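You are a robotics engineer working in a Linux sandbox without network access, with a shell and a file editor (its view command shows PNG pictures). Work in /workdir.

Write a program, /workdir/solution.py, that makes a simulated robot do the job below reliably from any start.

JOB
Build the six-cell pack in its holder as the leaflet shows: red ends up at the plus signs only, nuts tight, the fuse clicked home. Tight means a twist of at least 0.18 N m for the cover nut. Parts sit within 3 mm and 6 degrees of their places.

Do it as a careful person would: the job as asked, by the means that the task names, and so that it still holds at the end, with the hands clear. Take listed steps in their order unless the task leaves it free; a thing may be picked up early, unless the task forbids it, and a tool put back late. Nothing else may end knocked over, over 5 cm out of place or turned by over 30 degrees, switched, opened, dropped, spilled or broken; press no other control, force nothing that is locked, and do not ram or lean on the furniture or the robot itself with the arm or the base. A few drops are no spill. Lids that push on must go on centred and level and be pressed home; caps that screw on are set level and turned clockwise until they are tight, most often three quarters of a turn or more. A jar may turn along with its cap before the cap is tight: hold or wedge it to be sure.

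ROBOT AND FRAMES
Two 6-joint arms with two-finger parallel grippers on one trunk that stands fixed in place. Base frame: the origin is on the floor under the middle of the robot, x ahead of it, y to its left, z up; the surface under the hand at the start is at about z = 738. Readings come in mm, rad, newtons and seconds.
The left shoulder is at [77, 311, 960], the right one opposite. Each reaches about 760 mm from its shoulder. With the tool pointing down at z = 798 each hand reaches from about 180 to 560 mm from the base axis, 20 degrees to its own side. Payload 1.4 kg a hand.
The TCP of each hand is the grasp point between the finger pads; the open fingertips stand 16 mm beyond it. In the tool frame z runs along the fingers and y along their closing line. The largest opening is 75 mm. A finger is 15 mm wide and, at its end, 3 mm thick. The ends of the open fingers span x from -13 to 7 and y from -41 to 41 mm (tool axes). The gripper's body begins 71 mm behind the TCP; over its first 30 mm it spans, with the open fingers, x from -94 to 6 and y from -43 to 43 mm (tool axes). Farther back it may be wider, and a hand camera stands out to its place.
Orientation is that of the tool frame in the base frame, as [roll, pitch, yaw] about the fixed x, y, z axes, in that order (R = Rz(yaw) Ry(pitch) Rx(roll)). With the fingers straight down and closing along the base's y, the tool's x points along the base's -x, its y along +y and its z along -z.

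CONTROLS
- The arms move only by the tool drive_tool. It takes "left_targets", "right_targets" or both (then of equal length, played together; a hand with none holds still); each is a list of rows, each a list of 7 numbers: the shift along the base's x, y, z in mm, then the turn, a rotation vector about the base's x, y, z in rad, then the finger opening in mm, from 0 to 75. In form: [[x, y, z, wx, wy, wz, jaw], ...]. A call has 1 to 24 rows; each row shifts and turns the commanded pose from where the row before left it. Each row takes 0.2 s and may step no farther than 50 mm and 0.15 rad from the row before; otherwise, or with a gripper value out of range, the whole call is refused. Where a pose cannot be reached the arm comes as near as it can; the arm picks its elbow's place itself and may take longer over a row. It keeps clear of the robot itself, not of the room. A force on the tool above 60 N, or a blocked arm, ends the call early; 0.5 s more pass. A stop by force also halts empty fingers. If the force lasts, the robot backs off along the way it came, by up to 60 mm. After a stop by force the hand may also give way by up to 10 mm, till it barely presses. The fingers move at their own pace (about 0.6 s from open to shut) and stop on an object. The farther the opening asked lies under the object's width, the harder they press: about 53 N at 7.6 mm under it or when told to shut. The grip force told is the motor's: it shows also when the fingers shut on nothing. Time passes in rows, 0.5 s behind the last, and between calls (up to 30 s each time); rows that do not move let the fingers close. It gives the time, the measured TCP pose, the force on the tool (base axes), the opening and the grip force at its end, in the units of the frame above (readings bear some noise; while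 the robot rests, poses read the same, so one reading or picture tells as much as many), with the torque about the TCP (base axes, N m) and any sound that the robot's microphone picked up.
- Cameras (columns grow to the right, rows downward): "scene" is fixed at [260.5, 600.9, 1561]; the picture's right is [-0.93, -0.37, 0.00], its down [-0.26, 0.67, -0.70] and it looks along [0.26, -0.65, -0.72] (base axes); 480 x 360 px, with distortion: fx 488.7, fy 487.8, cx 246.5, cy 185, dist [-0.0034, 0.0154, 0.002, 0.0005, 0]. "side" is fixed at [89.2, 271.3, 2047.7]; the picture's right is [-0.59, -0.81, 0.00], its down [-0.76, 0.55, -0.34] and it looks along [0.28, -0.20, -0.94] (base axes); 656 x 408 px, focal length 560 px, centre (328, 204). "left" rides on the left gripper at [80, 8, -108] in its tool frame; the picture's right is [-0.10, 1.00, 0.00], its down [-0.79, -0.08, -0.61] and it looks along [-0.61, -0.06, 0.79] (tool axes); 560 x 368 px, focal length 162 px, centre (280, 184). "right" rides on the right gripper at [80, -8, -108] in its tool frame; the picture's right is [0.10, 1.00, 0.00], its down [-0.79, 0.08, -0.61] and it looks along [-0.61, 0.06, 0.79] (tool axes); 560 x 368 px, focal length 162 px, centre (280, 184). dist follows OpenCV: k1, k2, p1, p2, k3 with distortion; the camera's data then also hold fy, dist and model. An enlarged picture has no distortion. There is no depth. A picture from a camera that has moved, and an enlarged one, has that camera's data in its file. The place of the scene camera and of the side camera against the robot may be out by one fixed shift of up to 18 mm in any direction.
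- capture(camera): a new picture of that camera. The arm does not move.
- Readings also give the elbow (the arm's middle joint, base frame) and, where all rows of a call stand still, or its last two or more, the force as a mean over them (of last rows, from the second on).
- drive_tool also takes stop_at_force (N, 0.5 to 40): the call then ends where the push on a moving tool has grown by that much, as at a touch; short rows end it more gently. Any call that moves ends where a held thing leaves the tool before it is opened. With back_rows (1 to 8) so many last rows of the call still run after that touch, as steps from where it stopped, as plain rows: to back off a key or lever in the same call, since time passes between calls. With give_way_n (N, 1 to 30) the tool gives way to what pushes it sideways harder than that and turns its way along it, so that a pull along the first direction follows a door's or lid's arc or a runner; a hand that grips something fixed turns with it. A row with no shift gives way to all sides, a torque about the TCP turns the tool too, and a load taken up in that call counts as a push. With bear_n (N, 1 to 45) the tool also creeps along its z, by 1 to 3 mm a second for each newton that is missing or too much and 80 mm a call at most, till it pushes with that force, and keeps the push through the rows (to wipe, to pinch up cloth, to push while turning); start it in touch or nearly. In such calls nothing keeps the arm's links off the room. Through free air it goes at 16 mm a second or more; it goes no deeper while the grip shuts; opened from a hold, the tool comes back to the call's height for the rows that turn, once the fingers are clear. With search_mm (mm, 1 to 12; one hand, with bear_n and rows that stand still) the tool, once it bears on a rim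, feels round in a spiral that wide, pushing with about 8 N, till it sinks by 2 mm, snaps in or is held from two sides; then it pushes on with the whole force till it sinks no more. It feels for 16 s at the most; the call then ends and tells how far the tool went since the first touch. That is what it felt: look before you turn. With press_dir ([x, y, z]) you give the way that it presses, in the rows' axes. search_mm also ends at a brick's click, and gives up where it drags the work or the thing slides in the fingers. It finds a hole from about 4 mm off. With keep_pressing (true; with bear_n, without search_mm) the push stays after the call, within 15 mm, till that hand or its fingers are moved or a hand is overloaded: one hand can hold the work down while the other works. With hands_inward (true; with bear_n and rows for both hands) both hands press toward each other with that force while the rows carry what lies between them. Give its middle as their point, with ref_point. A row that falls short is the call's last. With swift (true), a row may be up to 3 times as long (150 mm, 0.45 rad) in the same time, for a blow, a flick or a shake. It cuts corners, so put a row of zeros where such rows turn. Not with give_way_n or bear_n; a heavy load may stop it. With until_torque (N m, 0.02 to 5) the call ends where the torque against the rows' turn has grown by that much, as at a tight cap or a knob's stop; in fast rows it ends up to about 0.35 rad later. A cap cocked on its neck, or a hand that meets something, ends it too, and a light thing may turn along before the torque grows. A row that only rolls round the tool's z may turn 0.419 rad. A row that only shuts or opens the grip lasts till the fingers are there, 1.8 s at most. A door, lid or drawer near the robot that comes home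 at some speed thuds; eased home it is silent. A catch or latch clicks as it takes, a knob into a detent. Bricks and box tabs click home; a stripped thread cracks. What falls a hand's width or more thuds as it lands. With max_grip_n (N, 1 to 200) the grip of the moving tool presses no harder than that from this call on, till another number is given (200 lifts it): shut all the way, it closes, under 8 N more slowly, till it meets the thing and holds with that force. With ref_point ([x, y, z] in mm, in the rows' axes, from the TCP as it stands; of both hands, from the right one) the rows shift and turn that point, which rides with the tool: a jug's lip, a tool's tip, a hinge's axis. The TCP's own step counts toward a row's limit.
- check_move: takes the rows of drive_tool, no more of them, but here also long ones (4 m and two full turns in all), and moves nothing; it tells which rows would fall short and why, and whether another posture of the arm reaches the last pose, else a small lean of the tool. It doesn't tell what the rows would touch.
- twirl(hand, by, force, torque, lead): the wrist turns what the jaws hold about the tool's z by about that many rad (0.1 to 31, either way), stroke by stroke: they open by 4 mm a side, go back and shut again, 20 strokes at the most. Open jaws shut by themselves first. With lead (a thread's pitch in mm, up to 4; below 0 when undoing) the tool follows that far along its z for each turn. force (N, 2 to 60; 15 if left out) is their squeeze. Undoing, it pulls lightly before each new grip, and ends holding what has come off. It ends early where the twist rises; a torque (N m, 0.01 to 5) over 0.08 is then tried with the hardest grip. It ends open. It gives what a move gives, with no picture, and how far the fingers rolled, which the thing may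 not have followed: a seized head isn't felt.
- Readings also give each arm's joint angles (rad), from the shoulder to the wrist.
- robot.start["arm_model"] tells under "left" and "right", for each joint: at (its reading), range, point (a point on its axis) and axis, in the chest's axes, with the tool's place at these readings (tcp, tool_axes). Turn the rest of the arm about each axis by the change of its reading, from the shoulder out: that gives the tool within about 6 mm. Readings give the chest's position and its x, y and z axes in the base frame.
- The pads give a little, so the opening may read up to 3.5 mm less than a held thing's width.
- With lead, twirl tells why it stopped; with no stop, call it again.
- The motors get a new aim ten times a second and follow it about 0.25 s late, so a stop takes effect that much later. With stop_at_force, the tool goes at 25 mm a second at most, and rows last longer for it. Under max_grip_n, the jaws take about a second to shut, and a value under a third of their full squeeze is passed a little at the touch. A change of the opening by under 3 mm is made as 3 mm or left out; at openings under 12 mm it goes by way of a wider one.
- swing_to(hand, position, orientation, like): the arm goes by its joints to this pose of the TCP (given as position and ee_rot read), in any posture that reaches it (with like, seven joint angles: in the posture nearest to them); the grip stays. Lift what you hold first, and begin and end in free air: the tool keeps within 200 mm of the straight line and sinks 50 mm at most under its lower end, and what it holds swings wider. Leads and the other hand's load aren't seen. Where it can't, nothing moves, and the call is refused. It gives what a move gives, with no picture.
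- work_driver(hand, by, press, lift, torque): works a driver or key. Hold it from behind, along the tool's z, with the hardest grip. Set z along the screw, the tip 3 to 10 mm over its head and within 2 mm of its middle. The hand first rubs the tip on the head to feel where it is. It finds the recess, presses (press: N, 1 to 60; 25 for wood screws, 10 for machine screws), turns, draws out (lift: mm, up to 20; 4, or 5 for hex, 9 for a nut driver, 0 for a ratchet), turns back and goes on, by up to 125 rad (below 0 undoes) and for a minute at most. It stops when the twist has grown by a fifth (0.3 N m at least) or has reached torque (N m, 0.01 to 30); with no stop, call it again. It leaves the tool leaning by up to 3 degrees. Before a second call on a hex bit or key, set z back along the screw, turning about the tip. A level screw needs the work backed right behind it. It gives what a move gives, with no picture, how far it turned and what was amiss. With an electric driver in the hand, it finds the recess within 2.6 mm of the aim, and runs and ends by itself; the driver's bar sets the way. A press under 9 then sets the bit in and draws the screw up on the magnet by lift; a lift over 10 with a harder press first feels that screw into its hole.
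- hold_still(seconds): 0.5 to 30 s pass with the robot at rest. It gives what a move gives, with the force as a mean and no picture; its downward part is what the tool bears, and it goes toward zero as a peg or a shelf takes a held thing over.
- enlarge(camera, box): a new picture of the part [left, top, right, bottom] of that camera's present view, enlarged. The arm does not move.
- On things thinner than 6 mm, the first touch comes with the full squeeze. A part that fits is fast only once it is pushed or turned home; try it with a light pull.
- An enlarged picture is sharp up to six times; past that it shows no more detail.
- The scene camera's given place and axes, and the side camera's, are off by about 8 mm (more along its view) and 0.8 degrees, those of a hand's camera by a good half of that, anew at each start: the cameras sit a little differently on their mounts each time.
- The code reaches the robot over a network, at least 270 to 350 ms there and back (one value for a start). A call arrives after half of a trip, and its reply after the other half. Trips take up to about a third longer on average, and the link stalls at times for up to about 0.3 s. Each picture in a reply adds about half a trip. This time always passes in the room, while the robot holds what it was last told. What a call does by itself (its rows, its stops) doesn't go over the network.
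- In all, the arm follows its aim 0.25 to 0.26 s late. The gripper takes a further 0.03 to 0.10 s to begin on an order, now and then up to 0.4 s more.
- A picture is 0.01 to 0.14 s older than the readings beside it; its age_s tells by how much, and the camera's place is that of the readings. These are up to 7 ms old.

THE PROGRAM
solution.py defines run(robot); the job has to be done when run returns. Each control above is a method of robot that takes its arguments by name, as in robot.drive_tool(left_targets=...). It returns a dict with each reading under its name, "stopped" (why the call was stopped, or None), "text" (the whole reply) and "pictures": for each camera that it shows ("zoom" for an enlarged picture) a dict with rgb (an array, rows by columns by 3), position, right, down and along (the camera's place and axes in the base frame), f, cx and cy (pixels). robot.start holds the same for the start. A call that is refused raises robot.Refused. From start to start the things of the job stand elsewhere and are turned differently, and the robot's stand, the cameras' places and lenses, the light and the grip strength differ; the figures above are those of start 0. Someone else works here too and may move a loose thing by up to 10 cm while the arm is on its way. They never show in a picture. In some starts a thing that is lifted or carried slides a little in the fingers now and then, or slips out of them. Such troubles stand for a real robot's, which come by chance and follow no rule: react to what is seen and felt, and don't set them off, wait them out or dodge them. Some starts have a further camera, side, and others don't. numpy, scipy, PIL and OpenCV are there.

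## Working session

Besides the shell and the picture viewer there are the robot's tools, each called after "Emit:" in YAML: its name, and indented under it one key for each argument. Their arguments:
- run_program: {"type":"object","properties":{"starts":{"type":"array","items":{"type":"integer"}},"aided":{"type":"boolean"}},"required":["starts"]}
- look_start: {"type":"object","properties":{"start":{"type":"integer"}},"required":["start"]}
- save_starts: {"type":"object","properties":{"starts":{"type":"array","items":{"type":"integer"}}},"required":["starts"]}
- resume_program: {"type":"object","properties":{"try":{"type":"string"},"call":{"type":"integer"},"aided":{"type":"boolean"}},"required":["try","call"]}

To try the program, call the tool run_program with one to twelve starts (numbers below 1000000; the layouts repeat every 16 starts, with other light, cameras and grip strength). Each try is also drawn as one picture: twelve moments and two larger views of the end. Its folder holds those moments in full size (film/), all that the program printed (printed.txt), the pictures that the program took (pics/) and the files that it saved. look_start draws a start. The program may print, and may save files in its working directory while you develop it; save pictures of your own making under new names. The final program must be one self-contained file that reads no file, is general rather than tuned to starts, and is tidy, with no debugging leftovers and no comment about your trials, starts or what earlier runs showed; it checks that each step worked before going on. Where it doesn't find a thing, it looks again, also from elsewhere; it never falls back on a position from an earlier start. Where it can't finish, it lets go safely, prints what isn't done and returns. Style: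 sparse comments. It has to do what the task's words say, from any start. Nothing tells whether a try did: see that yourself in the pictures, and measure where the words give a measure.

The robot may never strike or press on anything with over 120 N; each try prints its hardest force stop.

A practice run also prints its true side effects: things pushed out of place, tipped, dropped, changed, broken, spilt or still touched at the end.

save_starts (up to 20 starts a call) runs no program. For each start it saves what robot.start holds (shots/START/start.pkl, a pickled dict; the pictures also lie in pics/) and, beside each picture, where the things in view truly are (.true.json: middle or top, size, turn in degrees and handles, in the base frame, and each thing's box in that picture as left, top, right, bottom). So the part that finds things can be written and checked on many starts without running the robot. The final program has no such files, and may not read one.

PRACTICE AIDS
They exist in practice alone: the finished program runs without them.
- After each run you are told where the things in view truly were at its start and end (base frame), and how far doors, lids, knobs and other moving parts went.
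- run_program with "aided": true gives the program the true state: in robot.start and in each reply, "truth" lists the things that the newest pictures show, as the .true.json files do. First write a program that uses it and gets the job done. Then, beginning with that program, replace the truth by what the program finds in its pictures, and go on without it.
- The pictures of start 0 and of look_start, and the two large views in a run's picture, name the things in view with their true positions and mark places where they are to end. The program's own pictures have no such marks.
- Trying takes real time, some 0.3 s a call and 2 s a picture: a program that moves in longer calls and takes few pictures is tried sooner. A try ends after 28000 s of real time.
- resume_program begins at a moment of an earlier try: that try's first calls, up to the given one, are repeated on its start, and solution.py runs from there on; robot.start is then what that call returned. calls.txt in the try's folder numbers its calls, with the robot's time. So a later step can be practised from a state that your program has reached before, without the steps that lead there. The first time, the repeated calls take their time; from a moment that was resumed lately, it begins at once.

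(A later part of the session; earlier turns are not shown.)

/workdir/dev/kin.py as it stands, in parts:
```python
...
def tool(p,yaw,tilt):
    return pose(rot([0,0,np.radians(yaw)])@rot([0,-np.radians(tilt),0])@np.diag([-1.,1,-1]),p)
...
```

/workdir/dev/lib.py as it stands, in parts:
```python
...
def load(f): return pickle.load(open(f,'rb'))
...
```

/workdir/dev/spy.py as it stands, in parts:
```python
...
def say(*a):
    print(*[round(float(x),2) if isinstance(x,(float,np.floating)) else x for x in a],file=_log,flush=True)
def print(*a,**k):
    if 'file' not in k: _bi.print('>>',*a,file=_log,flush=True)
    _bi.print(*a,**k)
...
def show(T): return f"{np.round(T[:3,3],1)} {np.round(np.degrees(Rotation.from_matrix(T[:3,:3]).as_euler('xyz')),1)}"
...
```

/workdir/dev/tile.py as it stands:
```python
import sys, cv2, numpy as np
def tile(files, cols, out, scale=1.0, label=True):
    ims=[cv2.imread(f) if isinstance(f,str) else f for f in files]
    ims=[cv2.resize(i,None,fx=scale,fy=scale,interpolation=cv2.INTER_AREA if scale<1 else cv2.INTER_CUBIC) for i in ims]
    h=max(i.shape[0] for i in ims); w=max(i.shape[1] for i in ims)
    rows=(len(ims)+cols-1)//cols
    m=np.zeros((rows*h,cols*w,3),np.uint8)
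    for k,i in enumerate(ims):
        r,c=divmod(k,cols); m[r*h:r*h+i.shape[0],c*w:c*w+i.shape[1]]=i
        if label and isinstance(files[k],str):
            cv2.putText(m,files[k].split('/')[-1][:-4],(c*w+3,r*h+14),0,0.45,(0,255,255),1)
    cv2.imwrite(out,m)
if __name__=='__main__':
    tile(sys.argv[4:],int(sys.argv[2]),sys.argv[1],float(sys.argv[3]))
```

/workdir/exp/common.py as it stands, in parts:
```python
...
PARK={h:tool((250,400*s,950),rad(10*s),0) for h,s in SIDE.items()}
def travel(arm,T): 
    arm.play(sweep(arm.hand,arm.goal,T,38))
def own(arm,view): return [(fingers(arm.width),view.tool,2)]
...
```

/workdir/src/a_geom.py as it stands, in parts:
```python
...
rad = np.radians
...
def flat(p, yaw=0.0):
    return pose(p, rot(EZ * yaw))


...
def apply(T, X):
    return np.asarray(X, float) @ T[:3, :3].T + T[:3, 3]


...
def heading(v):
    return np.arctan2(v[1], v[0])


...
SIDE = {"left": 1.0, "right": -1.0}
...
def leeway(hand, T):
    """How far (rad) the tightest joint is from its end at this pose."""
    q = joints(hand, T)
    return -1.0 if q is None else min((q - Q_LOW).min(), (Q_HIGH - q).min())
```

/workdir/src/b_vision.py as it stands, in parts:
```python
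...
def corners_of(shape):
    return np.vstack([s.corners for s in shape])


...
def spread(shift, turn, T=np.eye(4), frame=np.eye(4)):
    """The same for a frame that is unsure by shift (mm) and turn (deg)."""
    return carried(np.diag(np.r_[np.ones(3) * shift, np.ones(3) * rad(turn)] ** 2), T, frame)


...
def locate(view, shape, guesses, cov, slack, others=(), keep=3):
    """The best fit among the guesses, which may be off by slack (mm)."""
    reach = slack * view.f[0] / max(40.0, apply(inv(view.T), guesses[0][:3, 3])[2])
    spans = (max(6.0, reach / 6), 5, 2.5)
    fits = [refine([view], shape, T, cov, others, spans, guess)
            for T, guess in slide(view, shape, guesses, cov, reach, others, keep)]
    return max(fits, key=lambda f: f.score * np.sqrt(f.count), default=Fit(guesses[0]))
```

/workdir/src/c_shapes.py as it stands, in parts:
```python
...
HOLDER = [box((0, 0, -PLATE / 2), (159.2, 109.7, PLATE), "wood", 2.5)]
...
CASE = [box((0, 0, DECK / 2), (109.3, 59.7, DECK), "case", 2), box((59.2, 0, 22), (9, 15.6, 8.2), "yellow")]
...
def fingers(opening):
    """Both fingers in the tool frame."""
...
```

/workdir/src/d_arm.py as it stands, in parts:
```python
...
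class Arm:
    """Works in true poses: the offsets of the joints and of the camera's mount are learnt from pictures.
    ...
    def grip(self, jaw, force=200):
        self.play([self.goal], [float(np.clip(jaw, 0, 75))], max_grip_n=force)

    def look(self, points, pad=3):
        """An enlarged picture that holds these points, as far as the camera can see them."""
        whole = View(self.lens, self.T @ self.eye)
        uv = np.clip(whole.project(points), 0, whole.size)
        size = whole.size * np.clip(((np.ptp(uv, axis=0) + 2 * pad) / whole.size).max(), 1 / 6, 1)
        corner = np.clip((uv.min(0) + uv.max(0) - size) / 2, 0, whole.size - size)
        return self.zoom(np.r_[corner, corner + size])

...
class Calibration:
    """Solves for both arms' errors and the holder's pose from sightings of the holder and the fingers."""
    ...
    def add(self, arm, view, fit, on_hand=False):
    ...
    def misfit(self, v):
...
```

```bash
cd /workdir && for f in exp/e2.py exp/e8.py exp/e9.py exp/e10.py exp/e11.py exp/e12.py dev/build.py dev/spy.py dev/see.py dev/lib.py dev/feas.py; do echo "### $f"; cat $f; done; ls runs
```

```text
### exp/e2.py
def run(robot):
    b=world(robot,0,'/workdir/runs/008_start0/cal.pkl')
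    for (i,j),kind in [((0,1),PLUS),((-1,-1),PLUS),((1,-1),PLUS),((-1,1),MINUS),((1,1),MINUS),((0,-1),MINUS)]:
        rel=pose((i*PITCH,j*PITCH/2,CELL_SEAT)); goal=b.case.T@rel
        cands=[(p,t) for t in b.things if t.kind is kind and not hasattr(t,'done') for p in b.plans(t,[goal@S for S in kind.turns],15)[:1]]
        plan,cell=max(cands,key=lambda c:c[0].ease); a=plan.arm; say('PLAN',a.hand,plan.ease,showtool(plan.start@plan.grasp),showtool(plan.goal@plan.grasp))
        hold=pick(b,cell,plan)
        G=plan.goal@inv(hold)
        b.travel(a,shifted(G,EZ*50),75)
        hold=servo(b,a,cell,hold,shifted(rel,EZ*40),2,1)
        hold=servo(b,a,cell,hold,shifted(rel,EZ*29))
        a.shift(-EZ*13,3); hold=servo(b,a,cell,hold,shifted(rel,EZ*16),9,1) if 0 else hold
        cell.T=a.T@hold; v=a.look(np.vstack([cell.corners,b.case.corners])); cell.T=v.tool@hold; b.fit(a,v,b.case,spread((4,4,2),(0.5,0.5,2)),3); hold=b.sight_held(a,cell,hold,2,v); say('   in',show(inv(b.case.T)@cell.T))
        a.grip(30); a.shift(EZ*35,10)
        cell.T=flat((b.case.T@rel)[:3,3]); v=a.look(np.vstack([cell.corners+EZ*15,b.case.corners]))
        b.fit(a,v,b.case,spread((4,4,2),(0.5,0.5,2)),3); cell.T=flat((b.case.T@rel)[:3,3]); b.fit(a,v,cell,spread((1,1,10),1.5),15); say('   seat',show(inv(b.case.T)@cell.T)); cell.done=True
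    b.travel(a,PARK[a.hand])
    _pk.dump([(t.kind.name,t.T) for t in b.things],open('things.pkl','wb'))
### exp/e8.py
def run(robot):
    b=resume(robot,0,'/workdir/runs/008_start0/cal.pkl','/workdir/runs/018_start0/things.pkl'); b.case.T=b.holder.T@flat((0.3,-1,0)); one(b,CONTACT_BOARD).T=b.case.T@pose((0,0,74.4))
    t=one(b,PACK_COVER); a,seat,g=bring(b,t,pose((0,0,DECK)),112,[b.holder,b.case])
    ok=feed(g,seat,POST_TOP-54.2); say('RESULT',ok)
    if not ok: return
    a.shift(-EZ*((inv(b.case.T)@t.T)[2,3]-DECK),2); g(5)
    a.shift(0*EZ,load=wrench(-3*EZ),rows=4); rel=g(5); a.shift(0*EZ,load=NO_LOAD,rows=2)
    a.grip(a.width+14); a.shift(EZ*40,10); a.shift(EZ*40,20); b.travel(a,PARK[a.hand]); keep(b)
### exp/e9.py
def run(robot):
    b=resume(robot,0,'/workdir/runs/008_start0/cal.pkl','/workdir/runs/019_start0/things.pkl'); b.case.T=b.holder.T@flat((0.3,-1,0)); one(b,PACK_COVER).T=b.case.T@pose((0,0,30.7))
    t=one(b,THUMB_NUT); a,seat,g=bring(b,t,pose((POST,0,85)),108,[b.holder,b.case])
    ok=feed(g,seat,POST_TOP); say('RESULT',ok); keep(b); _pk.dump((a.hand,a.hold),open('hold.pkl','wb'))
    a.shift(0*EZ,load=wrench(-2*EZ),rows=3); g(4)
    for k in range(3):
        a.settle(); X=inv(g.drift)@t.T; a.play([turned(a.goal,-EZ*rad(d),X[:3,3]) for d in (5,10,15,20)]); g(4)
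    a.settle(); a.shift(0*EZ,load=NO_LOAD,rows=2); g(); a.grip(30); a.shift(EZ*25,10); a.look(np.vstack([t.corners+EZ*10,t.corners-EZ*15])); keep(b)
### exp/e10.py
def run(robot):
    b=resume(robot,0,'/workdir/runs/008_start0/cal.pkl','/workdir/runs/020_start0/things.pkl'); t=one(b,THUMB_NUT); a=b.arms[1]; b.cross(b.arms[0],PARK['left'],20)
    z=90; tilt=rad(30); X=apply(b.case.T,(POST,0,0))
    def G(yaw,up=0):
        P=tool((0,0,0),yaw,tilt); return shifted(P,X+EZ*(z+8+up)-apply(P,PINCH))
    say([(y,round(b.ease(t,a,18,G(rad(y))),1)) for y in range(-90,130,15)])
    def see():
        v=a.look(np.vstack([b.holder.corners,b.case.corners])); b.fit(a,v,b.case,spread(3,0.4),4); t.T=b.case.T@pose((POST,0,z))
        v=a.look(np.vstack([t.corners+3*EZ,t.corners-3*EZ])); b.fit(a,v,t,spread((0.3,0.3,3),0.5),3); r=inv(b.case.T)@t.T
        tr=[(x['centre'][2],x['yaw']) for x in robot.capture(camera='right').get('truth',[]) if x['name']=='cover nut' and x['centre'][2]>800]; say('NUT',show(r),tr); return r[2,3],apply(b.case.T,(POST,0,0))
    hi,lo=rad(70),rad(-30)
    a.play(sweep(a.hand,a.goal,G(hi,20),25)); z,X=see(); a.move(G(hi),5); a.trim()
    for k in range(24):
        a.grip(0,14); a.play([G(y) for y in np.linspace(hi,lo,19)[1:]]); M=a.read('torque')[2]; say('STROKE',k,M,np.degrees(rotvec(a.T@inv(a.goal))))
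        a.grip(28); a.play([G(y) for y in np.linspace(lo,hi,14)[1:]]); z0=z; z,X=see(); a.move(G(hi)); a.trim()
        if M>0.15 and z<87: break
    say('MARK'); keep(b); a.grip(0)
    for d in range(1,16): a.move(G(hi-rad(2*d))); say('TIGHT',2*d,a.read('torque')[2],np.degrees(rotvec(a.T@inv(a.goal))))
    a.grip(28); see()
### exp/e11.py
def run(robot):
    b=resume(robot,0,'/workdir/runs/008_start0/cal.pkl','/workdir/runs/021_start0/things.pkl'); t=one(b,THUMB_NUT); a=b.arms[1]
    z=85; tilt=rad(30); X=apply(b.case.T,(POST,0,0))
    def G(yaw,up=0):
        P=tool((0,0,0),rad(yaw),tilt); return shifted(P,X+EZ*(z+12.5+up)-apply(P,PINCH))
    a.shift((30,10,70),10); a.relax(); a.move(G(40,20)); a.play([G(y,20) for y in np.linspace(40,70,8)])
    v=a.look(np.vstack([b.holder.corners,b.case.corners])); b.fit(a,v,b.case,spread(3,0.4),4); X=apply(b.case.T,(POST,0,0))
    y=70; a.move(G(y),4); a.trim(); a.look(t.corners,10); a.grip(0); M=0; n=0
    while y>-60 and n<40:
        y-=5 if M<0.16 else 1.5; n+=M>0.16; a.move(G(y)); M=a.read('torque')[2]; say('TIGHT',70-y,M,np.degrees(rotvec(a.T@inv(a.goal)))[2])
    a.grip(28); a.shift(EZ*20); a.look(t.corners,10)
### exp/e12.py
def run(robot):
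    b=resume(robot,0,'/workdir/runs/008_start0/cal.pkl','/workdir/runs/021_start0/things.pkl'); t=one(b,THUMB_NUT); a=b.arms[1]
    X=apply(b.case.T,(POST,0,0))
    def G(yaw,up=0):
        P=tool((0,0,0),rad(yaw),rad(tilt)); P=shifted(P,X-apply(P,pinch)); return shifted(P,EZ*(X[2]+85+gap+up-apply(P,TIP_CORNERS)[:,2].min()))
    def nut():
        return [x['yaw'] for x in robot.capture(camera='right').get('truth',[]) if x['name']=='cover nut' and x['centre'][2]>800]
    a.shift((30,10,70),10); a.relax()
    for k,(tilt,pinch,gap,step) in enumerate([(30,PINCH,2.5,5),(30,PINCH,2.5,1),(20,(-2,0,8),1.5,5),(45,(-1,0,6),1.5,5),(65,(0,0,3),1.0,5),(75,(0,0,-4),1.0,5)]):
        a.move(G(40,15)); v=a.look(np.vstack([b.holder.corners,b.case.corners])); b.fit(a,v,b.case,spread(3,0.4),4); X=apply(b.case.T,(POST,0,0))
        if k:
            a.move(G(40),4); a.trim(); a.grip(0); a.play([G(y) for y in np.linspace(40,70,6)]); a.grip(28); a.play([G(y) for y in np.linspace(70,50,4)])
        else: a.move(G(50),4)
        a.trim(); n0=nut(); a.grip(0); v=a.look(t.corners,10); out=[]
        for y in range(50,-40,-15):
            a.play([G(x) for x in np.arange(y-step,y-15.1,-step)]); out.append((a.read('torque')[2],np.degrees(rotvec(a.T@inv(a.goal)))[2],a.width))
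        say('CONFIG',tilt,pinch,gap,step,'pic',v.n,n0,nut(),'\n',np.array(out).T); a.grip(28); a.shift(EZ*15)
### dev/build.py
"""build.py [main.py] : dev build (logging + optional replacement run); build.py final : the plain program"""
import glob,sys
text=''.join(open(f).read() for f in sorted(glob.glob('/workdir/src/[a-y]_*.py')))
if sys.argv[1:]!=['final']:
    for f in sys.argv[1:]: text+='\n\n'+open(f).read()
    text+='\n\n'+open('/workdir/dev/spy.py').read()
open('/workdir/solution.py','w').write(text)
compile(text,'solution.py','exec'); print(len(text.split('\n')),'lines')
### dev/spy.py
import pickle as _pk, time as _tm, sys as _sys, os as _os, traceback as _tb, builtins as _bi
np.set_printoptions(precision=2, suppress=True, linewidth=220)
_log=None; _n=[0,0]
def say(*a):
    print(*[round(float(x),2) if isinstance(x,(float,np.floating)) else x for x in a],file=_log,flush=True)
def print(*a,**k):
    if 'file' not in k: _bi.print('>>',*a,file=_log,flush=True)
    _bi.print(*a,**k)
def _who(depth=2,n=2):
    f=_sys._getframe(depth); out=[]
    while f and len(out)<n:
        if f.f_code.co_name not in('play','move','shift','zoom','look','<lambda>','_play','_locate','_zoom','<listcomp>','<genexpr>'): out.append(f.f_code.co_name)
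        f=f.f_back
    return '<'.join(out)
def show(T): return f"{np.round(T[:3,3],1)} {np.round(np.degrees(Rotation.from_matrix(T[:3,:3]).as_euler('xyz')),1)}"
def showtool(T): return f"{np.round(T[:3,3],1)} y{np.degrees(heading(np.cross(T[:3,1],EZ))):.0f} t{np.degrees(np.arctan2(-T[2,0],-T[2,2])):.0f}"
class _Robot:
    def __init__(s,r): s._r=r; s.start=r.start; s.Refused=r.Refused
    def __getattr__(s,name):
        f=getattr(s._r,name)
        def call(**k):
            _n[1]+=1; r=f(**k)
            if name=='drive_tool':
                with open('rows.pkl','ab') as o: _pk.dump((_n[1],k,{a:b for a,b in r.items() if a not in('pictures','truth')}),o)
            return r
        return call
_play0=Arm.play
def _play(self,path,jaws=None,loads=None,**o):
    ok=_play0(self,path,jaws,loads,**o); r=self.reply
    if abs(self.load).max()>0: o=dict(o,load=self.load)
    notes=[l for l in r['text'].split('\n') if l and not l.startswith(('time:','left_','right_','chest','left joints allow','right joints allow'))]
    say(f"#{_n[1]} {self.hand[0]} {_who()} n{len(path)} {showtool(path[-1])} miss{np.round(self.T[:3,3]-path[-1][:3,3],1)} F{np.round(self.read('contact_force')).astype(int)} M{np.round(self.read('torque'),2)} w{self.width}/{self.read('grip_force'):.0f}",o or '',*notes)
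    return ok
Arm.play=_play
_zoom0=Arm.zoom
def _zoom(self,frame):
    v=_zoom0(self,frame); v.n=_n[1]
    _os.makedirs('v',exist_ok=True)
    cv2.imwrite(f'v/{v.n:04d}.png',v.rgb[:,:,::-1])
    _pk.dump(dict(f=v.f[0],cx=v.centre[0]+.5,cy=v.centre[1]+.5,T=v.T,tool=v.tool,q=v.q,hand=self.hand,width=self.width,who=_who()),open(f'v/{v.n:04d}.pkl','wb'))
    return v
Arm.zoom=_zoom
def _name(shape):
    return next((k for k,x in globals().items() if x is shape),f'shape{len(shape)}')
_locate0=locate
def _locate(view,shape,guesses,cov,slack,others=(),keep=3):
    t=_tm.process_time(); f=_locate0(view,shape,guesses,cov,slack,others,keep); t=_tm.process_time()-t
    n=getattr(view,'n',0)
    say(f"  @{n} {_who(n=2)} {_name(shape)} s{f.score:.2f} n{f.count} {show(f.T)} moved{np.round(f.T[:3,3]-guesses[0][:3,3],1)} {t:.1f}s")
    if n:
        with open(f'v/{n:04d}.fits','ab') as o: _pk.dump(dict(shape=_name(shape),T=f.T,guesses=guesses,cov=cov,slack=slack,others=[(_name(s),T,g) for s,T,g in others],score=f.score),o)
    return f
locate=_locate
_run0=run
def run(robot):
    global _log
    _log=open('log.txt','w'); _pk.dump({a:b for a,b in robot.start.items() if a!='pictures'},open('start.pkl','wb')); t=_tm.time()
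    try: _run0(_Robot(robot))
    except Exception:
        _tb.print_exc(file=_log); _bi.print(_tb.format_exc()[-600:])
    say('calls',_n[1],'real',_tm.time()-t,'cpu',_tm.process_time())
### dev/see.py
"""see.py RUN cols scale n1 n2 ... : tiles the pictures of a run with their fits"""
from lib import *
def run_dir(r): return glob.glob(f'/workdir/runs/{r}*')[0] if '/' not in r else r
def get(r,n):
    d=load(f'{run_dir(r)}/v/{n:04d}.pkl'); d['rgb']=cv2.imread(f'{run_dir(r)}/v/{n:04d}.png')[:,:,::-1].copy()
    v=View(d,d['T']); v.tool=d['tool']; v.d=d; v.fits=[]
    f=f'{run_dir(r)}/v/{n:04d}.fits'
    if os.path.exists(f):
        with open(f,'rb') as o:
            while True:
                try: v.fits.append(pickle.load(o))
                except EOFError: break
    def shp(s): return globals()[s] if s in globals() else fingers(d['width']) if s=='shape4' else HOLDER+CASE
    for x in v.fits: x['shape']=shp(x['shape']); x['others']=[(shp(s),T,g) for s,T,g in x['others']]
    return v
if __name__=='__main__':
    os.path.exists('/workdir/out/a.png') and os.remove('/workdir/out/a.png')
    r,cols,k=sys.argv[1],int(sys.argv[2]),float(sys.argv[3]); ims=[]
    for n in sys.argv[4:]:
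        plain=n.endswith('p'); v=get(r,int(n.rstrip('p'))); im=cv2.resize(v.rgb[:,:,::-1],None,fx=k,fy=k,interpolation=cv2.INTER_CUBIC)
        for x in ([] if plain else v.fits): im=overlay(v,[(x['shape'],x['T'])],k,x['others'],im)
        im=np.ascontiguousarray(im[::-1,::-1]); cv2.putText(im,n,(4,16),0,0.55,(0,255,255),1); ims.append(im)
    while len(ims)%cols: ims.append(0*ims[0])
    cv2.imwrite('/workdir/out/a.png',np.vstack([np.hstack(ims[i:i+cols]) for i in range(0,len(ims),cols)]))
### dev/lib.py
import glob, pickle, json, sys, os, time
for _f in sorted(glob.glob('/workdir/src/[a-y]_*.py')):
    exec(compile(open(_f).read(), _f, 'exec'))
np.set_printoptions(precision=2, suppress=True, linewidth=200)
from tile import tile
def load(f): return pickle.load(open(f,'rb'))
def campose(p):
    U,_,V=np.linalg.svd(np.c_[p['right'],p['down'],p['along']]); return pose(p['position'],U@V)
def overlay(view, items, k=2, others=(), img=None):
    im=cv2.resize(view.rgb[:,:,::-1],None,fx=k,fy=k,interpolation=cv2.INTER_CUBIC) if img is None else img
    for shape,T in items:
        o=Outline(view,shape,T,others)
        if not len(o.uv): continue
        off,w=o.candidates(view,2.5); good=((abs(off)<1)&(w>0.3)).any(1)
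        for uv,g in zip(o.uv,good):
            cv2.circle(im,tuple(int(round(16*((c+0.5)*k-0.5))) for c in uv),16,(0,255,0) if g else (255,0,255),-1,cv2.LINE_AA,4)
    return im
def bundle(make, dims, items, fixed=(), rounds=3, cov=None, wprior=0.05):
    """items: list of [view, T, others]; adjusts dims jointly with the poses"""
    names=[n for n in dims if n not in fixed]
    for it in range(rounds):
        shape=make(**dims); H=np.eye(len(names))*wprior; g=np.zeros(len(names)); shapes={}
        for n in names:
            for e in (0.002,-0.002):
                s=make(**{**dims,n:dims[n]+e})
                if len(next(shape_edges(s,np.array([100.,50,100]))))==len(next(shape_edges(shape,np.array([100.,50,100])))): shapes[n]=(s,e); break
        sc=[]
        for item in items:
            view,T,others=item[:3]; c=item[3] if len(item)>3 else spread(20,10)
            f=refine([view],shape,T,c,others,(4,2.5)); item[1]=T=f.T; sc.append(f.score)
            o=Outline(view,shape,T,others); sp=5 if it<rounds-2 else 3
            off,w=o.candidates(view,sp); wd=2.5 if it<rounds-2 else 1.0
            w=w/(1+(off/wd)**2)**2; b=w.argmax(1); r=np.arange(len(b)); off=off[r,b]; w=w[r,b]
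            J=np.einsum('nk,nkj->nj',o.normal,pixel_slopes(view,T,o.points)); eye=apply(inv(T),view.T[:3,3])
            D=np.array([((view.project(apply(T,next(shape_edges(shapes[n][0],eye))[o.index]))-o.uv)*o.normal).sum(1)/shapes[n][1] for n in names]).T
            A=J.T@(J*w[:,None])+np.linalg.inv(c); B=J.T@(D*w[:,None]); Ai=np.linalg.inv(A)
            H+=D.T@(D*w[:,None])-B.T@Ai@B; g+=D.T@(w*off)-B.T@Ai@(J.T@(w*off))
        d=np.linalg.solve(H,g)
        for n,x in zip(names,d): dims[n]+=x
        print('round',it,'score',np.mean(sc).round(3),'step',abs(d).max().round(3))
    print({n:(round(float(dims[n]),2),round(float(s),2)) for n,s in zip(names,np.sqrt(np.diag(np.linalg.inv(H))))})
    return dims
### dev/feas.py
from lib import *
import pickle as _pk
exec(open('/workdir/exp/common.py').read()); src=open('/workdir/dev/spy.py').read(); exec(src[src.index('def show('):src.index('class _Robot')])
class R: start=load('/workdir/shots/0/start.pkl')
def txt(p): return 'NONE' if p is None else f"{p.arm.hand[0]} {p.ease:.2f} w{p.width:.0f} {showtool(p.start@p.grasp)} -> {showtool(p.goal@p.grasp)}"
for n in map(int,sys.argv[1:]):
    b=Bench(R); Hs=[]
    b.things=true_things(None,n,lambda H:(Hs.append(H),H)[1]); H=Hs[0]; b.table=H[2,3]-PLATE; b.things+=[Thing(PLATE_KIND,H),Thing(CELL_CASE,H)]; done=[]
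    print('LAYOUT',n,H[:3,3])
    for kind,p in [(PLUS,(0,12.25,4)),(PLUS,(-24.5,-12.25,4)),(PLUS,(24.5,-12.25,4)),(MINUS,(-24.5,12.25,4)),(MINUS,(24.5,12.25,4)),(MINUS,(0,-12.25,4)),(CONTACT_BOARD,(0,0,74.4)),(PACK_COVER,(0,0,DECK)),(THUMB_NUT,(46,0,87)),(THUMB_NUT,(-46,0,87)),(PLUG_FUSE,(0,0,98.5))]:
        t0=time.time(); goals=[H@pose(p)@S for S in kind.turns]; c=[t for t in b.things if t.kind is kind and t not in done]
        E={id(t):b.endings(t,goals,16 if kind in(PLUS,MINUS) else 0) for t in c}
        opts=[(b.join(t,E[id(t)],b.starts(t)),t) for t in c]; plan,t=max(opts,key=lambda o:o[0].ease if o[0] else -1); s=txt(plan)
        if plan is None or plan.ease<0.7:
            st=b.stopover(t,E[id(t)]); s+=' | via '+txt(st)
            if st: t.T=st.goal; s+=' | '+txt(b.join(t,E[id(t)],b.starts(t)))
        print(' ',kind.name[:8],s,'%.0fs'%(time.time()-t0)); t.T=goals[0]; done.append(t)
002_start0
003_start0
004_start0
005_start0
006_start0
007_start3
008_start0
009_start0
010_start0
011_start0
012_start0
013_start0
014_start0
015_start0
016_start0
017_start0
018_start0
019_start0
020_start0
021_start0
022_start0
023_start0
024_start0
```

View /workdir/start0/pics/000_side.png

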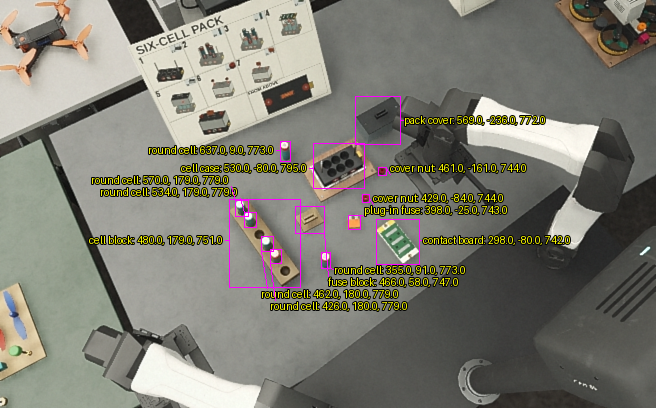

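```bash
cd /workdir/dev && cat > /tmp/m.py <<'E'
from lib import *
ims=[]
for n in range(16):
    s=load(f'/workdir/shots/{n}/start.pkl'); im=s['pictures']['right']['rgb'][::-1,::-1,::-1][110:368,60:500]
    ims.append(cv2.resize(im,None,fx=.7,fy=.7,interpolation=cv2.INTER_AREA))
    lf=[t for f in glob.glob(f'/workdir/shots/{n}/pics/*.true.json') for t in json.load(open(f))['things'] if 'leaf' in t['name'] or 'case' in t['name']]
    print(n,s['left_position'],s['right_position'],{t['name']:(t['centre'],t['size'],t['yaw']) for t in lf})
cv2.imwrite('/workdir/out/a.png',np.vstack([np.hstack(ims[i:i+4]) for i in range(0,16,4)]))
E
cp /tmp/m.py m.py && python m.py
```

```text
0 [261.2, 465.4, 970.3] [293.9, -158.3, 972.0] {'cell case': ([530.0, -80.0, 795.0], [119.0, 60.0, 95.0], -97.0)}
1 [241.6, 484.3, 978.8] [256.6, -93.5, 998.7] {'cell case': ([561.0, 51.0, 802.0], [119.0, 60.0, 95.0], -85.0)}
2 [314.0, 238.0, 1030.7] [272.7, -19.2, 966.8] {'cell case': ([506.0, 21.0, 790.0], [119.0, 60.0, 95.0], -96.0)}
3 [352.4, 260.3, 963.4] [303.8, -389.6, 990.6] {'cell case': ([529.0, 59.0, 787.0], [119.0, 60.0, 95.0], -92.0)}
4 [300.4, 305.1, 971.5] [268.5, -44.0, 970.2] {'cell case': ([507.0, 75.0, 794.0], [119.0, 60.0, 95.0], -85.0)}
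5 [233.5, 494.9, 971.2] [316.3, -106.2, 971.8] {}
6 [283.4, 277.7, 973.6] [309.4, -368.8, 968.7] {}
7 [257.7, 468.5, 966.7] [318.0, -101.8, 967.8] {'cell case': ([505.0, -126.0, 791.0], [119.0, 60.0, 95.0], -90.0)}
8 [239.2, 487.9, 1010.1] [280.1, -434.7, 999.3] {}
9 [275.8, 442.1, 963.5] [276.8, -187.0, 1023.1] {'cell case': ([548.0, -140.0, 789.0], [119.0, 60.0, 95.0], -95.0)}
10 [246.0, 481.4, 1013.2] [275.3, -442.8, 977.4] {}
11 [271.2, 448.9, 1003.0] [342.2, -196.2, 968.4] {'cell case': ([509.0, -101.0, 792.0], [119.0, 60.0, 95.0], -93.0)}
12 [334.0, 209.5, 974.8] [308.2, -122.1, 974.6] {}
13 [228.6, 500.8, 963.6] [269.8, -43.9, 1002.8] {'cell case': ([515.0, 78.0, 787.0], [119.0, 60.0, 95.0], -85.0)}
14 [271.7, 289.5, 975.9] [306.6, -378.4, 974.0] {'cell case': ([569.0, 34.0, 800.0], [119.0, 60.0, 95.0], -86.0)}
15 [241.4, 484.4, 966.4] [278.3, -437.3, 966.5] {}
```

View /workdir/out/a.png

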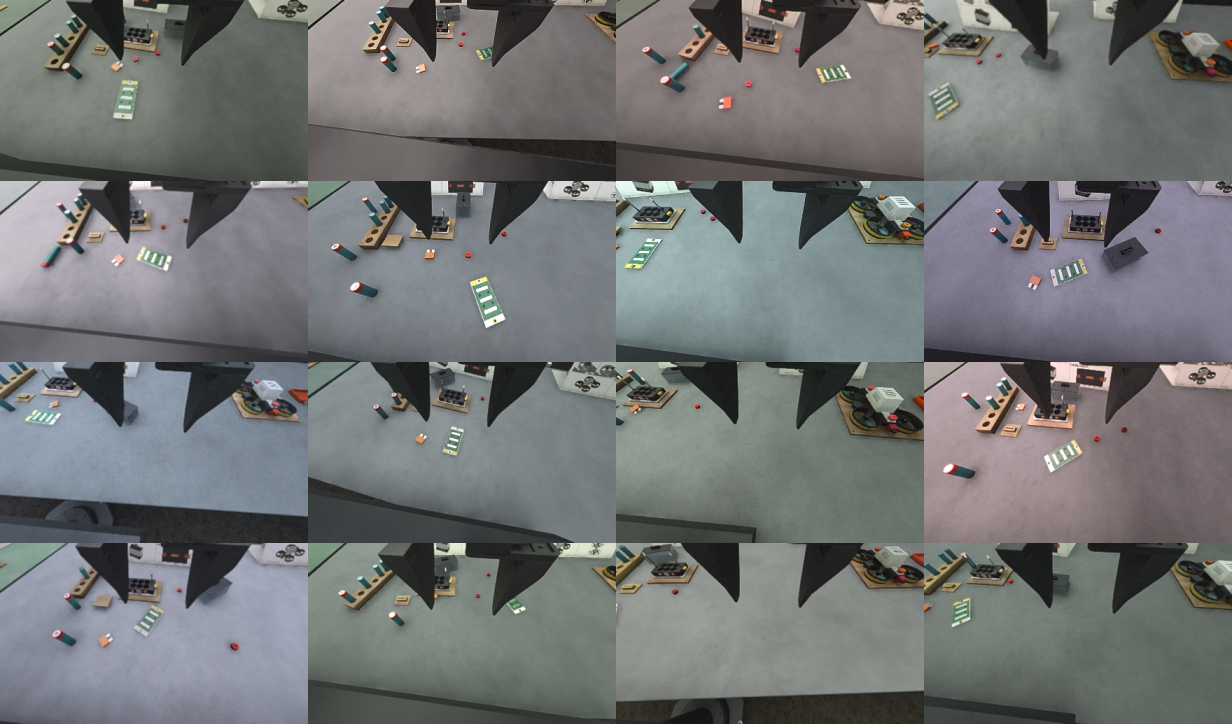

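```bash
cd /workdir && cat > exp/e13.py <<'E'
def run(robot):
    arms=[Arm(robot,h) for h in SIDE]; cal=Calibration(arms)
    LOOKOUT={h:tool((300,230*s,1060),rad(-10*s),rad(20)) for h,s in SIDE.items()}
    tr={}
    def note(r):
        for t in r.get('truth',[]): tr[(t['name'],tuple(t['centre']))]=t
    note(robot.start)
    for a in arms: a.jaw=30; travel(a,LOOKOUT[a.hand])
    for a in arms:
        note(robot.capture(camera=a.hand))
        v=a.look(apply(a.T,[(0,-25,25),(0,25,25),(10,0,-25),(-30,0,-10)])); f=locate(v,fingers(a.width),[v.tool],spread(4,0.6,v.tool,v.T),12); cal.add(a,v,f,True); a.grip(75)
        a.look([(x,y,740) for x in (400,700) for y in (-250,200)])
    _pk.dump(list(tr.values()),open('truth.pkl','wb'))
    c=[t for t in tr.values() if t['name']=='cell case'][0]; H=flat(np.r_[c['centre'][:2],c['foot_top_z'][0]],rad(c['yaw']))@flat((-4.5,0,0))
    shape=HOLDER+CASE
    for a in arms:
        s=SIDE[a.hand]; az=heading(H[:3,3]-(60,300*s,0)); o=arms[a is arms[0]]; travel(o,PARK[o.hand])
        for k,(d,yaw,tilt) in enumerate([((-90,40*s,190),0,20),((-30,0,150),35,40),((-30,0,150),-35,40),((-130,0,150),-50*s,5),((0,0,170),0,55),((-150,80*s,130),20*s,10)]):
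            T=tool(H[:3,3]+d,az+rad(yaw),rad(tilt))
            if leeway(a.hand,T)<0.15: say('skip',k); continue
            travel(a,T); v=a.look(apply(H,corners_of(shape)),10)
            f=locate(v,shape,[H],spread(8,2,H,v.T)+spread(5,1),25,own(a,v))
            if f.score>0.6: cal.add(a,v,f); H=cal.holder
        say('   err',np.degrees(a.errors[:6]),a.errors[6:9],np.degrees(a.errors[9:]),show(H))
    for a in arms[::-1]: travel(a,LOOKOUT[a.hand])
    for a in arms:
        v=a.look(apply(H,corners_of(shape)),10); f=locate(v,shape,[H],spread(8,2,H,v.T)+spread(5,1),25,own(a,v)); cal.add(a,v,f); H=cal.holder
        for x in (230,450):
            for y in (-470,-170,130): a.look([(x+i,y+j,H[2,3]) for i in (0,260) for j in (0,340)])
    say('resid',cal.misfit(np.r_[np.zeros(4),*(a.errors for a in arms)])[28:].reshape(-1,6))
    _pk.dump(([a.errors for a in arms],[a.mount for a in arms],H),open('cal.pkl','wb'))
E
python dev/build.py exp/common.py exp/e13.py
```

```text
1191 lines
```

Emit:
run_program:
  starts: [12,2,3]
  aided: true

```text
start 12: the program ran to its end; ended at 11 s after 10 calls; force stops 0; side effects: none; picture: runs/025_start12/film.png
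truly, at the start (base frame, mm): 
truly, at the end (base frame, mm): 
Traceback (most recent call last):
  File "solution.py", line 1187, in run
    try: _run0(_Robot(robot))
         ~~~~~^^^^^^^^^^^^^^^
  File "solution.py", line 1110, in run
    c=[t for t in tr.values() if t['name']=='cell case'][0]; H=flat(np.r_[c['centre'][:2],c['foot_top_z'][0]],rad(c['yaw']))@flat((-4.5,0,0))
      ~~~~~~~~~~~~~~~~~~~~~~~~~~~~~~~~~~~~~~~~~~~~~~~~~~^^^
IndexError: list index out of range

start 2: the program ran to its end; ended at 85 s after 52 calls; force stops 0; side effects: none; picture: runs/025_start2/film.png
truly, at the start (base frame, mm): round cell middle [329.0, 263.0, 744.0], turned 70.0 degrees; round cell middle [475.0, 244.0, 774.0], turned 169.0 degrees; round cell middle [285.0, 232.0, 768.0], turned -142.0 degrees; round cell middle [546.0, 230.0, 774.0], turned 169.0 degrees; round cell middle [368.0, 343.0, 768.0], turned 79.0 degrees; round cell middle [581.0, 223.0, 774.0], turned 169.0 degrees; contact board middle [383.0, -232.0, 737.0], turned 105.0 degrees; pack cover middle [623.0, -262.0, 767.0], turned -98.0 degrees; cover nut middle [318.0, 36.0, 739.0], turned 7.0 degrees; cover nut middle [467.0, -119.0, 739.0], turned -180.0 degrees; plug-in fuse middle [259.0, 89.0, 738.0], turned 13.0 degrees; cell case middle [506.0, 21.0, 790.0], turned -96.0 degrees; fuse block middle [440.0, 158.0, 742.0], turned -96.0 degrees; cell block middle [493.0, 241.0, 746.0], turned -11.0 degrees
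truly, at the end (base frame, mm): round cell middle [329.0, 263.0, 744.0], turned 70.0 degrees; round cell middle [475.0, 244.0, 774.0], turned 169.0 degrees; round cell middle [285.0, 232.0, 768.0], turned -142.0 degrees; round cell middle [546.0, 230.0, 774.0], turned 169.0 degrees; round cell middle [368.0, 343.0, 768.0], turned 79.0 degrees; round cell middle [581.0, 223.0, 774.0], turned 169.0 degrees; contact board middle [383.0, -232.0, 737.0], turned 105.0 degrees; pack cover middle [623.0, -262.0, 767.0], turned -98.0 degrees; cover nut middle [318.0, 36.0, 739.0], turned 7.0 degrees; cover nut middle [467.0, -119.0, 739.0], turned -180.0 degrees; plug-in fuse middle [259.0, 89.0, 738.0], turned 13.0 degrees; fuse block middle [440.0, 158.0, 742.0], turned -96.0 degrees; cell block middle [493.0, 241.0, 746.0], turned -11.0 degrees; cell case middle [506.0, 21.0, 790.0], turned -96.0 degrees

start 3: the program ran to its end; ended at 75 s after 50 calls; force stops 0; side effects: none; picture: runs/025_start3/film.png
truly, at the start (base frame, mm): round cell middle [415.0, 414.0, 765.0], turned -156.0 degrees; round cell middle [524.0, 263.0, 771.0], turned -180.0 degrees; round cell middle [367.0, 138.0, 765.0], turned 40.0 degrees; round cell middle [596.0, 264.0, 771.0], turned -180.0 degrees; round cell middle [632.0, 341.0, 765.0], turned -129.0 degrees; round cell middle [632.0, 264.0, 771.0], turned -180.0 degrees; contact board middle [315.0, -6.0, 734.0], turned -129.0 degrees; pack cover middle [457.0, -262.0, 763.0], turned 76.0 degrees; cover nut middle [446.0, -33.0, 736.0], turned 126.0 degrees; cover nut middle [481.0, -87.0, 736.0], turned 141.0 degrees; plug-in fuse middle [512.0, 191.0, 739.0], turned -29.0 degrees; fuse block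 middle [483.0, 190.0, 739.0], turned -96.0 degrees; cell block middle [542.0, 264.0, 743.0], turned 0.0 degrees; cell case middle [529.0, 59.0, 787.0], turned -92.0 degrees
truly, at the end (base frame, mm): round cell middle [415.0, 414.0, 765.0], turned -156.0 degrees; round cell middle [524.0, 263.0, 771.0], turned -180.0 degrees; round cell middle [367.0, 138.0, 765.0], turned 40.0 degrees; round cell middle [596.0, 264.0, 771.0], turned -180.0 degrees; round cell middle [632.0, 341.0, 765.0], turned -129.0 degrees; round cell middle [632.0, 264.0, 771.0], turned -180.0 degrees; contact board middle [315.0, -6.0, 734.0], turned -129.0 degrees; pack cover middle [457.0, -262.0, 763.0], turned 76.0 degrees; cover nut middle [446.0, -33.0, 736.0], turned 126.0 degrees; cover nut middle [481.0, -87.0, 736.0], turned 141.0 degrees; plug-in fuse middle [512.0, 191.0, 739.0], turned -29.0 degrees; fuse block middle [483.0, 190.0, 739.0], turned -96.0 degrees; cell block middle [542.0, 264.0, 743.0], turned 0.0 degrees; cell case middle [529.0, 59.0, 787.0], turned -92.0 degrees
```

```bash
cd /workdir; tail -qn1 runs/02[5-7]*/log.txt; ls -la --time-style=full-iso runs/02[5-7]*/start.pkl; cut -c1-190 runs/025*/log.txt | grep -v '^#' | head -60; ls runs/025*/v | grep png | tr '\n' ' '
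```

```text
calls 10 real 9.23 cpu 1.17
calls 52 real 67.03 cpu 7.8
calls 50 real 61.88 cpu 7.42
-rw-r--r-- 1 agent agent 3384 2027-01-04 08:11:56.276228239 +0000 runs/025_start12/start.pkl
-rw-r--r-- 1 agent agent 5157 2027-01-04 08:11:56.401813696 +0000 runs/025_start2/start.pkl
-rw-r--r-- 1 agent agent 5154 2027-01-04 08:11:56.258039662 +0000 runs/025_start3/start.pkl
  @4 run<run shape4 s0.83 n227 [ 303.7  229.5 1065.9] [-179.7   20.3  170.3] moved[ 3.8 -1.4  6. ] 0.2s
  @8 run<run shape4 s0.85 n243 [ 300.4 -229.  1062.1] [ 179.9   20.4 -169.7] moved[ 1.4 -1.1  3.2] 0.1s
Traceback (most recent call last):
  File "solution.py", line 1187, in run
    try: _run0(_Robot(robot))
         ~~~~~^^^^^^^^^^^^^^^
  File "solution.py", line 1110, in run
    c=[t for t in tr.values() if t['name']=='cell case'][0]; H=flat(np.r_[c['centre'][:2],c['foot_top_z'][0]],rad(c['yaw']))@flat((-4.5,0,0))
      ~~~~~~~~~~~~~~~~~~~~~~~~~~~~~~~~~~~~~~~~~~~~~~~~~~^^^
IndexError: list index out of range
calls 10 real 9.23 cpu 1.17
  @4 run<run shape4 s0.84 n242 [ 293.7  229.9 1063.7] [-179.7   19.4  169.8] moved[-7.1 -0.3  3.6] 0.2s
  @8 run<run shape4 s0.87 n261 [ 302.1 -228.2 1057.6] [-179.9   20.3 -169.8] moved[ 0.3  1.9 -0.4] 0.1s
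  @13 run<run shape27 s0.90 n1251 [511.1  17.5 745.2] [  1.5   1.  -99.1] moved[ 4.6 -7.9  3.2] 0.2s
  @15 run<run shape27 s0.92 n1052 [501.   19.6 740. ] [ -0.5   0.7 -98.5] moved[-0.2  6.3  0.4] 0.2s
  @17 run<run shape27 s0.84 n818 [506.   17.2 741.1] [  0.2  -0.3 -96.4] moved[1.6 0.9 0.5] 0.2s
  @19 run<run shape27 s0.90 n1258 [501.6  19.  739.3] [ -0.3   0.2 -96.4] moved[-1.7 -0.2 -0.3] 0.2s
  @21 run<run shape27 s0.89 n289 [501.2  21.2 740.9] [ -0.2  -0.1 -96.1] moved[0.6 0.5 0.7] 0.2s
  @23 run<run shape27 s0.93 n1033 [497.5  22.7 739.9] [ -0.4   0.3 -96.2] moved[-2.   1.  -1.4] 0.3s
   err [ 0.   -0.21  0.68  0.79 -0.43  3.04] [1.46 0.   7.1 ] [-0.34  0.23 -0.31] [500.7  21.  742. ] [  0.    0.  -96.2]
  @26 run<run shape27 s0.91 n1213 [508.5  38.  749.7] [  1.    1.7 -95.8] moved[ 7.9 17.   7.7] 0.3s
  @28 run<run shape27 s0.80 n814 [504.9  23.6 742. ] [  0.3   0.7 -96.2] moved[2.8 0.1 0.2] 0.3s
  @30 run<run shape27 s0.96 n1169 [500.   20.6 744.4] [  0.5   0.3 -96.4] moved[0.5 0.2 2.4] 0.3s
  @32 run<run shape27 s0.90 n1257 [499.   23.4 742.5] [ -0.4   0.  -95.9] moved[-0.9  2.3  1. ] 0.2s
  @34 run<run shape27 s0.89 n410 [500.7  20.6 742.1] [ -0.1   0.2 -96.8] moved[ 1.2 -1.1  0.2] 0.2s
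  @36 run<run shape27 s0.94 n1143 [495.9  20.1 740.4] [ -0.4  -0.3 -96.2] moved[-2.9 -0.5 -1.5] 0.3s
   err [-0.19 -0.4   1.44  0.93  0.91  0.23] [-2.01  1.07 -1.04] [0.45 0.21 0.12] [499.4  21.9 742. ] [  0.    0.  -96.3]
  @39 run<run shape27 s0.95 n1275 [499.2  22.6 737.9] [ -0.3   0.3 -96.3] moved[-0.2  0.7 -4.1] 0.2s
  @46 run<run shape27 s0.92 n1231 [500.9  16.3 732.7] [ -0.4  -0.4 -96.6] moved[ 0.1 -3.2 -8.1] 0.2s
resid [[-0.94 -0.1   0.61 -0.83  0.34 -0.23]
 [-0.64 -0.63  0.56  0.89  0.2   0.45]
 [-1.69  0.15  0.79  0.3  -0.22  0.24]
 [-0.2  -0.42 -0.83 -1.01  0.17 -0.68]
 [ 0.5  -0.63 -0.17  0.14  1.5  -1.08]
 [-1.02  1.41  0.28  1.29 -0.41  0.6 ]
 [ 0.89 -1.01 -1.    0.65  0.99 -0.55]
 [-0.15  2.34  0.34  0.29 -0.96 -0.16]
 [ 0.95  0.94  0.61  0.46  0.77 -0.43]
 [ 0.27 -0.95  0.94  1.06 -1.48  1.09]
 [ 0.61  0.06 -1.33 -1.08 -0.5   0.82]
 [ 2.59  2.28 -0.53  2.    0.01 -1.73]
 [-0.81 -2.07 -0.83  0.82 -2.14  2.66]
 [ 0.5   3.    0.11  0.05  0.27 -0.6 ]
 [ 0.58 -0.29  1.45  1.16 -0.74  0.38]
 [-2.43 -0.58  4.63  1.22 -0.21  0.2 ]]
calls 52 real 67.03 cpu 7.8
  @4 run<run shape4 s0.84 n238 [ 301.1  235.1 1061.8] [-179.8   20.2  170.3] moved[0.1 4.3 3.6] 0.2s
  @8 run<run shape4 s0.89 n237 [ 291.8 -230.5 1068.8] [ 179.3   19.9 -169.7] moved[-8.   0.1 10.7] 0.1s
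  @13 run<run shape27 s0.92 n1281 [535.3  64.  740.7] [  1.5   2.3 -93.6] moved[6.1 0.5 1.7] 0.3s
  @15 run<run shape27 s0.97 n1140 [524.7  53.7 738.6] [ -0.2   0.4 -93.2] moved[-0.3  3.1  0.6] 0.3s
  @17 run<run shape27 s0.90 n890 [528.2  51.8 738.1] [ -0.   -0.2 -92.1] moved[ 1.7  0.7 -0.3] 0.3s
  @19 run<run shape27 s0.91 n1242 [524.5  52.  737. ] [ -0.1   0.1 -92.5] moved[-1.  -1.   0.5] 0.3s
  @21 run<run shape27 s0.95 n359 [524.3  54.2 736.9] [ -0.4  -0.3 -91.8] moved[0.6 0.7 0.4] 0.2s
  @23 run<run shape27 s0.92 n917 [521.4  55.2 735.7] [ -0.2   0.2 -92.2] moved[-1.4  0.9 -1.4] 0.2s
   err [-0.   -0.16  0.96 -0.28 -2.14  2.2 ] [-4.01 -2.03  2.46] [ 0.11 -0.2   0.04] [523.9  53.8 737.1] [  0.    0.  -92.2]
  @26 run<run shape27 s0.86 n1164 [527.   63.3 735.3] [ -0.8  -1.6 -88.2] moved[ 3.1  9.6 -1.8] 0.2s
  @28 run<run shape27 s0.80 n779 [539.1  72.7 738.5] [  0.7   0.5 -90. ] moved[ 4.7 -1.3  0.8] 0.2s
  @30 run<run shape27 s0.93 n1083 [532.1  68.8 740.8] [  0.6  -0.1 -90.6] moved[ 1.1 -0.9  3. ] 0.2s
skip 3
  @32 run<run shape27 s0.94 n322 [533.4  70.1 737.7] [ -0.2   0.  -90.4] moved[ 2.2 -1.2  0. ] 0.2s
0004.png 0006.png 0008.png 0010.png 0004.png 0006.png 0008.png 0010.png 0013.png 0015.png 0017.png 0019.png 0021.png 0023.png 0026.png 0028.png 0030.png 0032.png 0034.png 0036.png 0039.png 0040.png 0041.png 0042.png 0043.png 0044.png 0045.png 0046.png 0047.png 0048.png 0049.png 0050.png 0051.png 0052.png 0004.png 0006.png 0008.png 0010.png 0013.png 0015.png 0017.png 0019.png 0021.png 0023.png 0026.png 0028.png 0030.png 0032.png 0034.png 0037.png 0038.png 0039.png 0040.png 0041.png 0042.png 0043.png 0044.png 0045.png 0046.png 0047.png 0048.png 0049.png 0050.png 
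```

```bash
cd /workdir/dev; python see.py 025_start2 3 0.8 6p 10p 46 43p 44p 45p 40p 41p 42p
```

```text
(no output)
```

View /workdir/out/a.png

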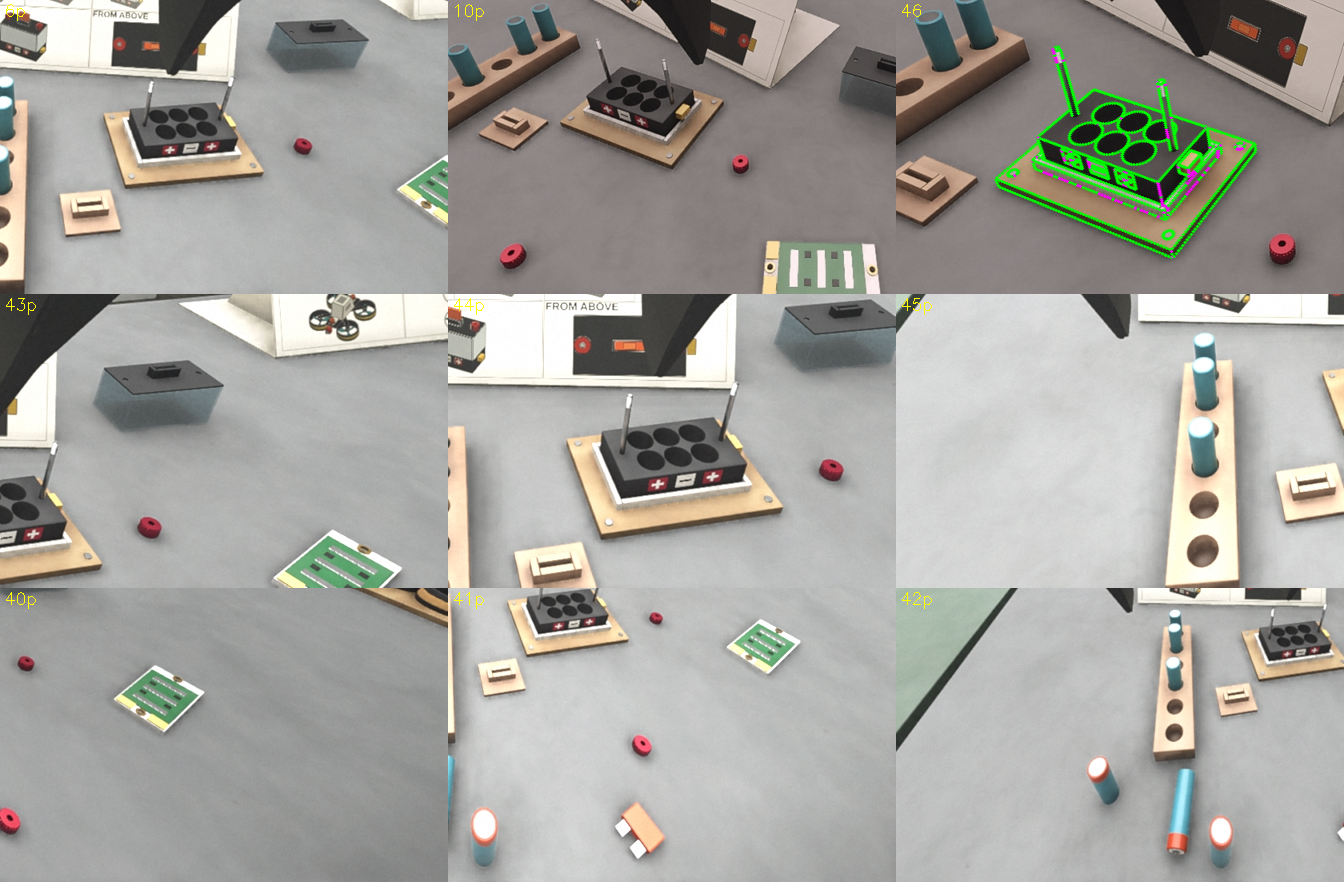

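```bash
cd /workdir/dev; python see.py 025_start12 2 1.3 6p 10p
```

```text
(no output)
```

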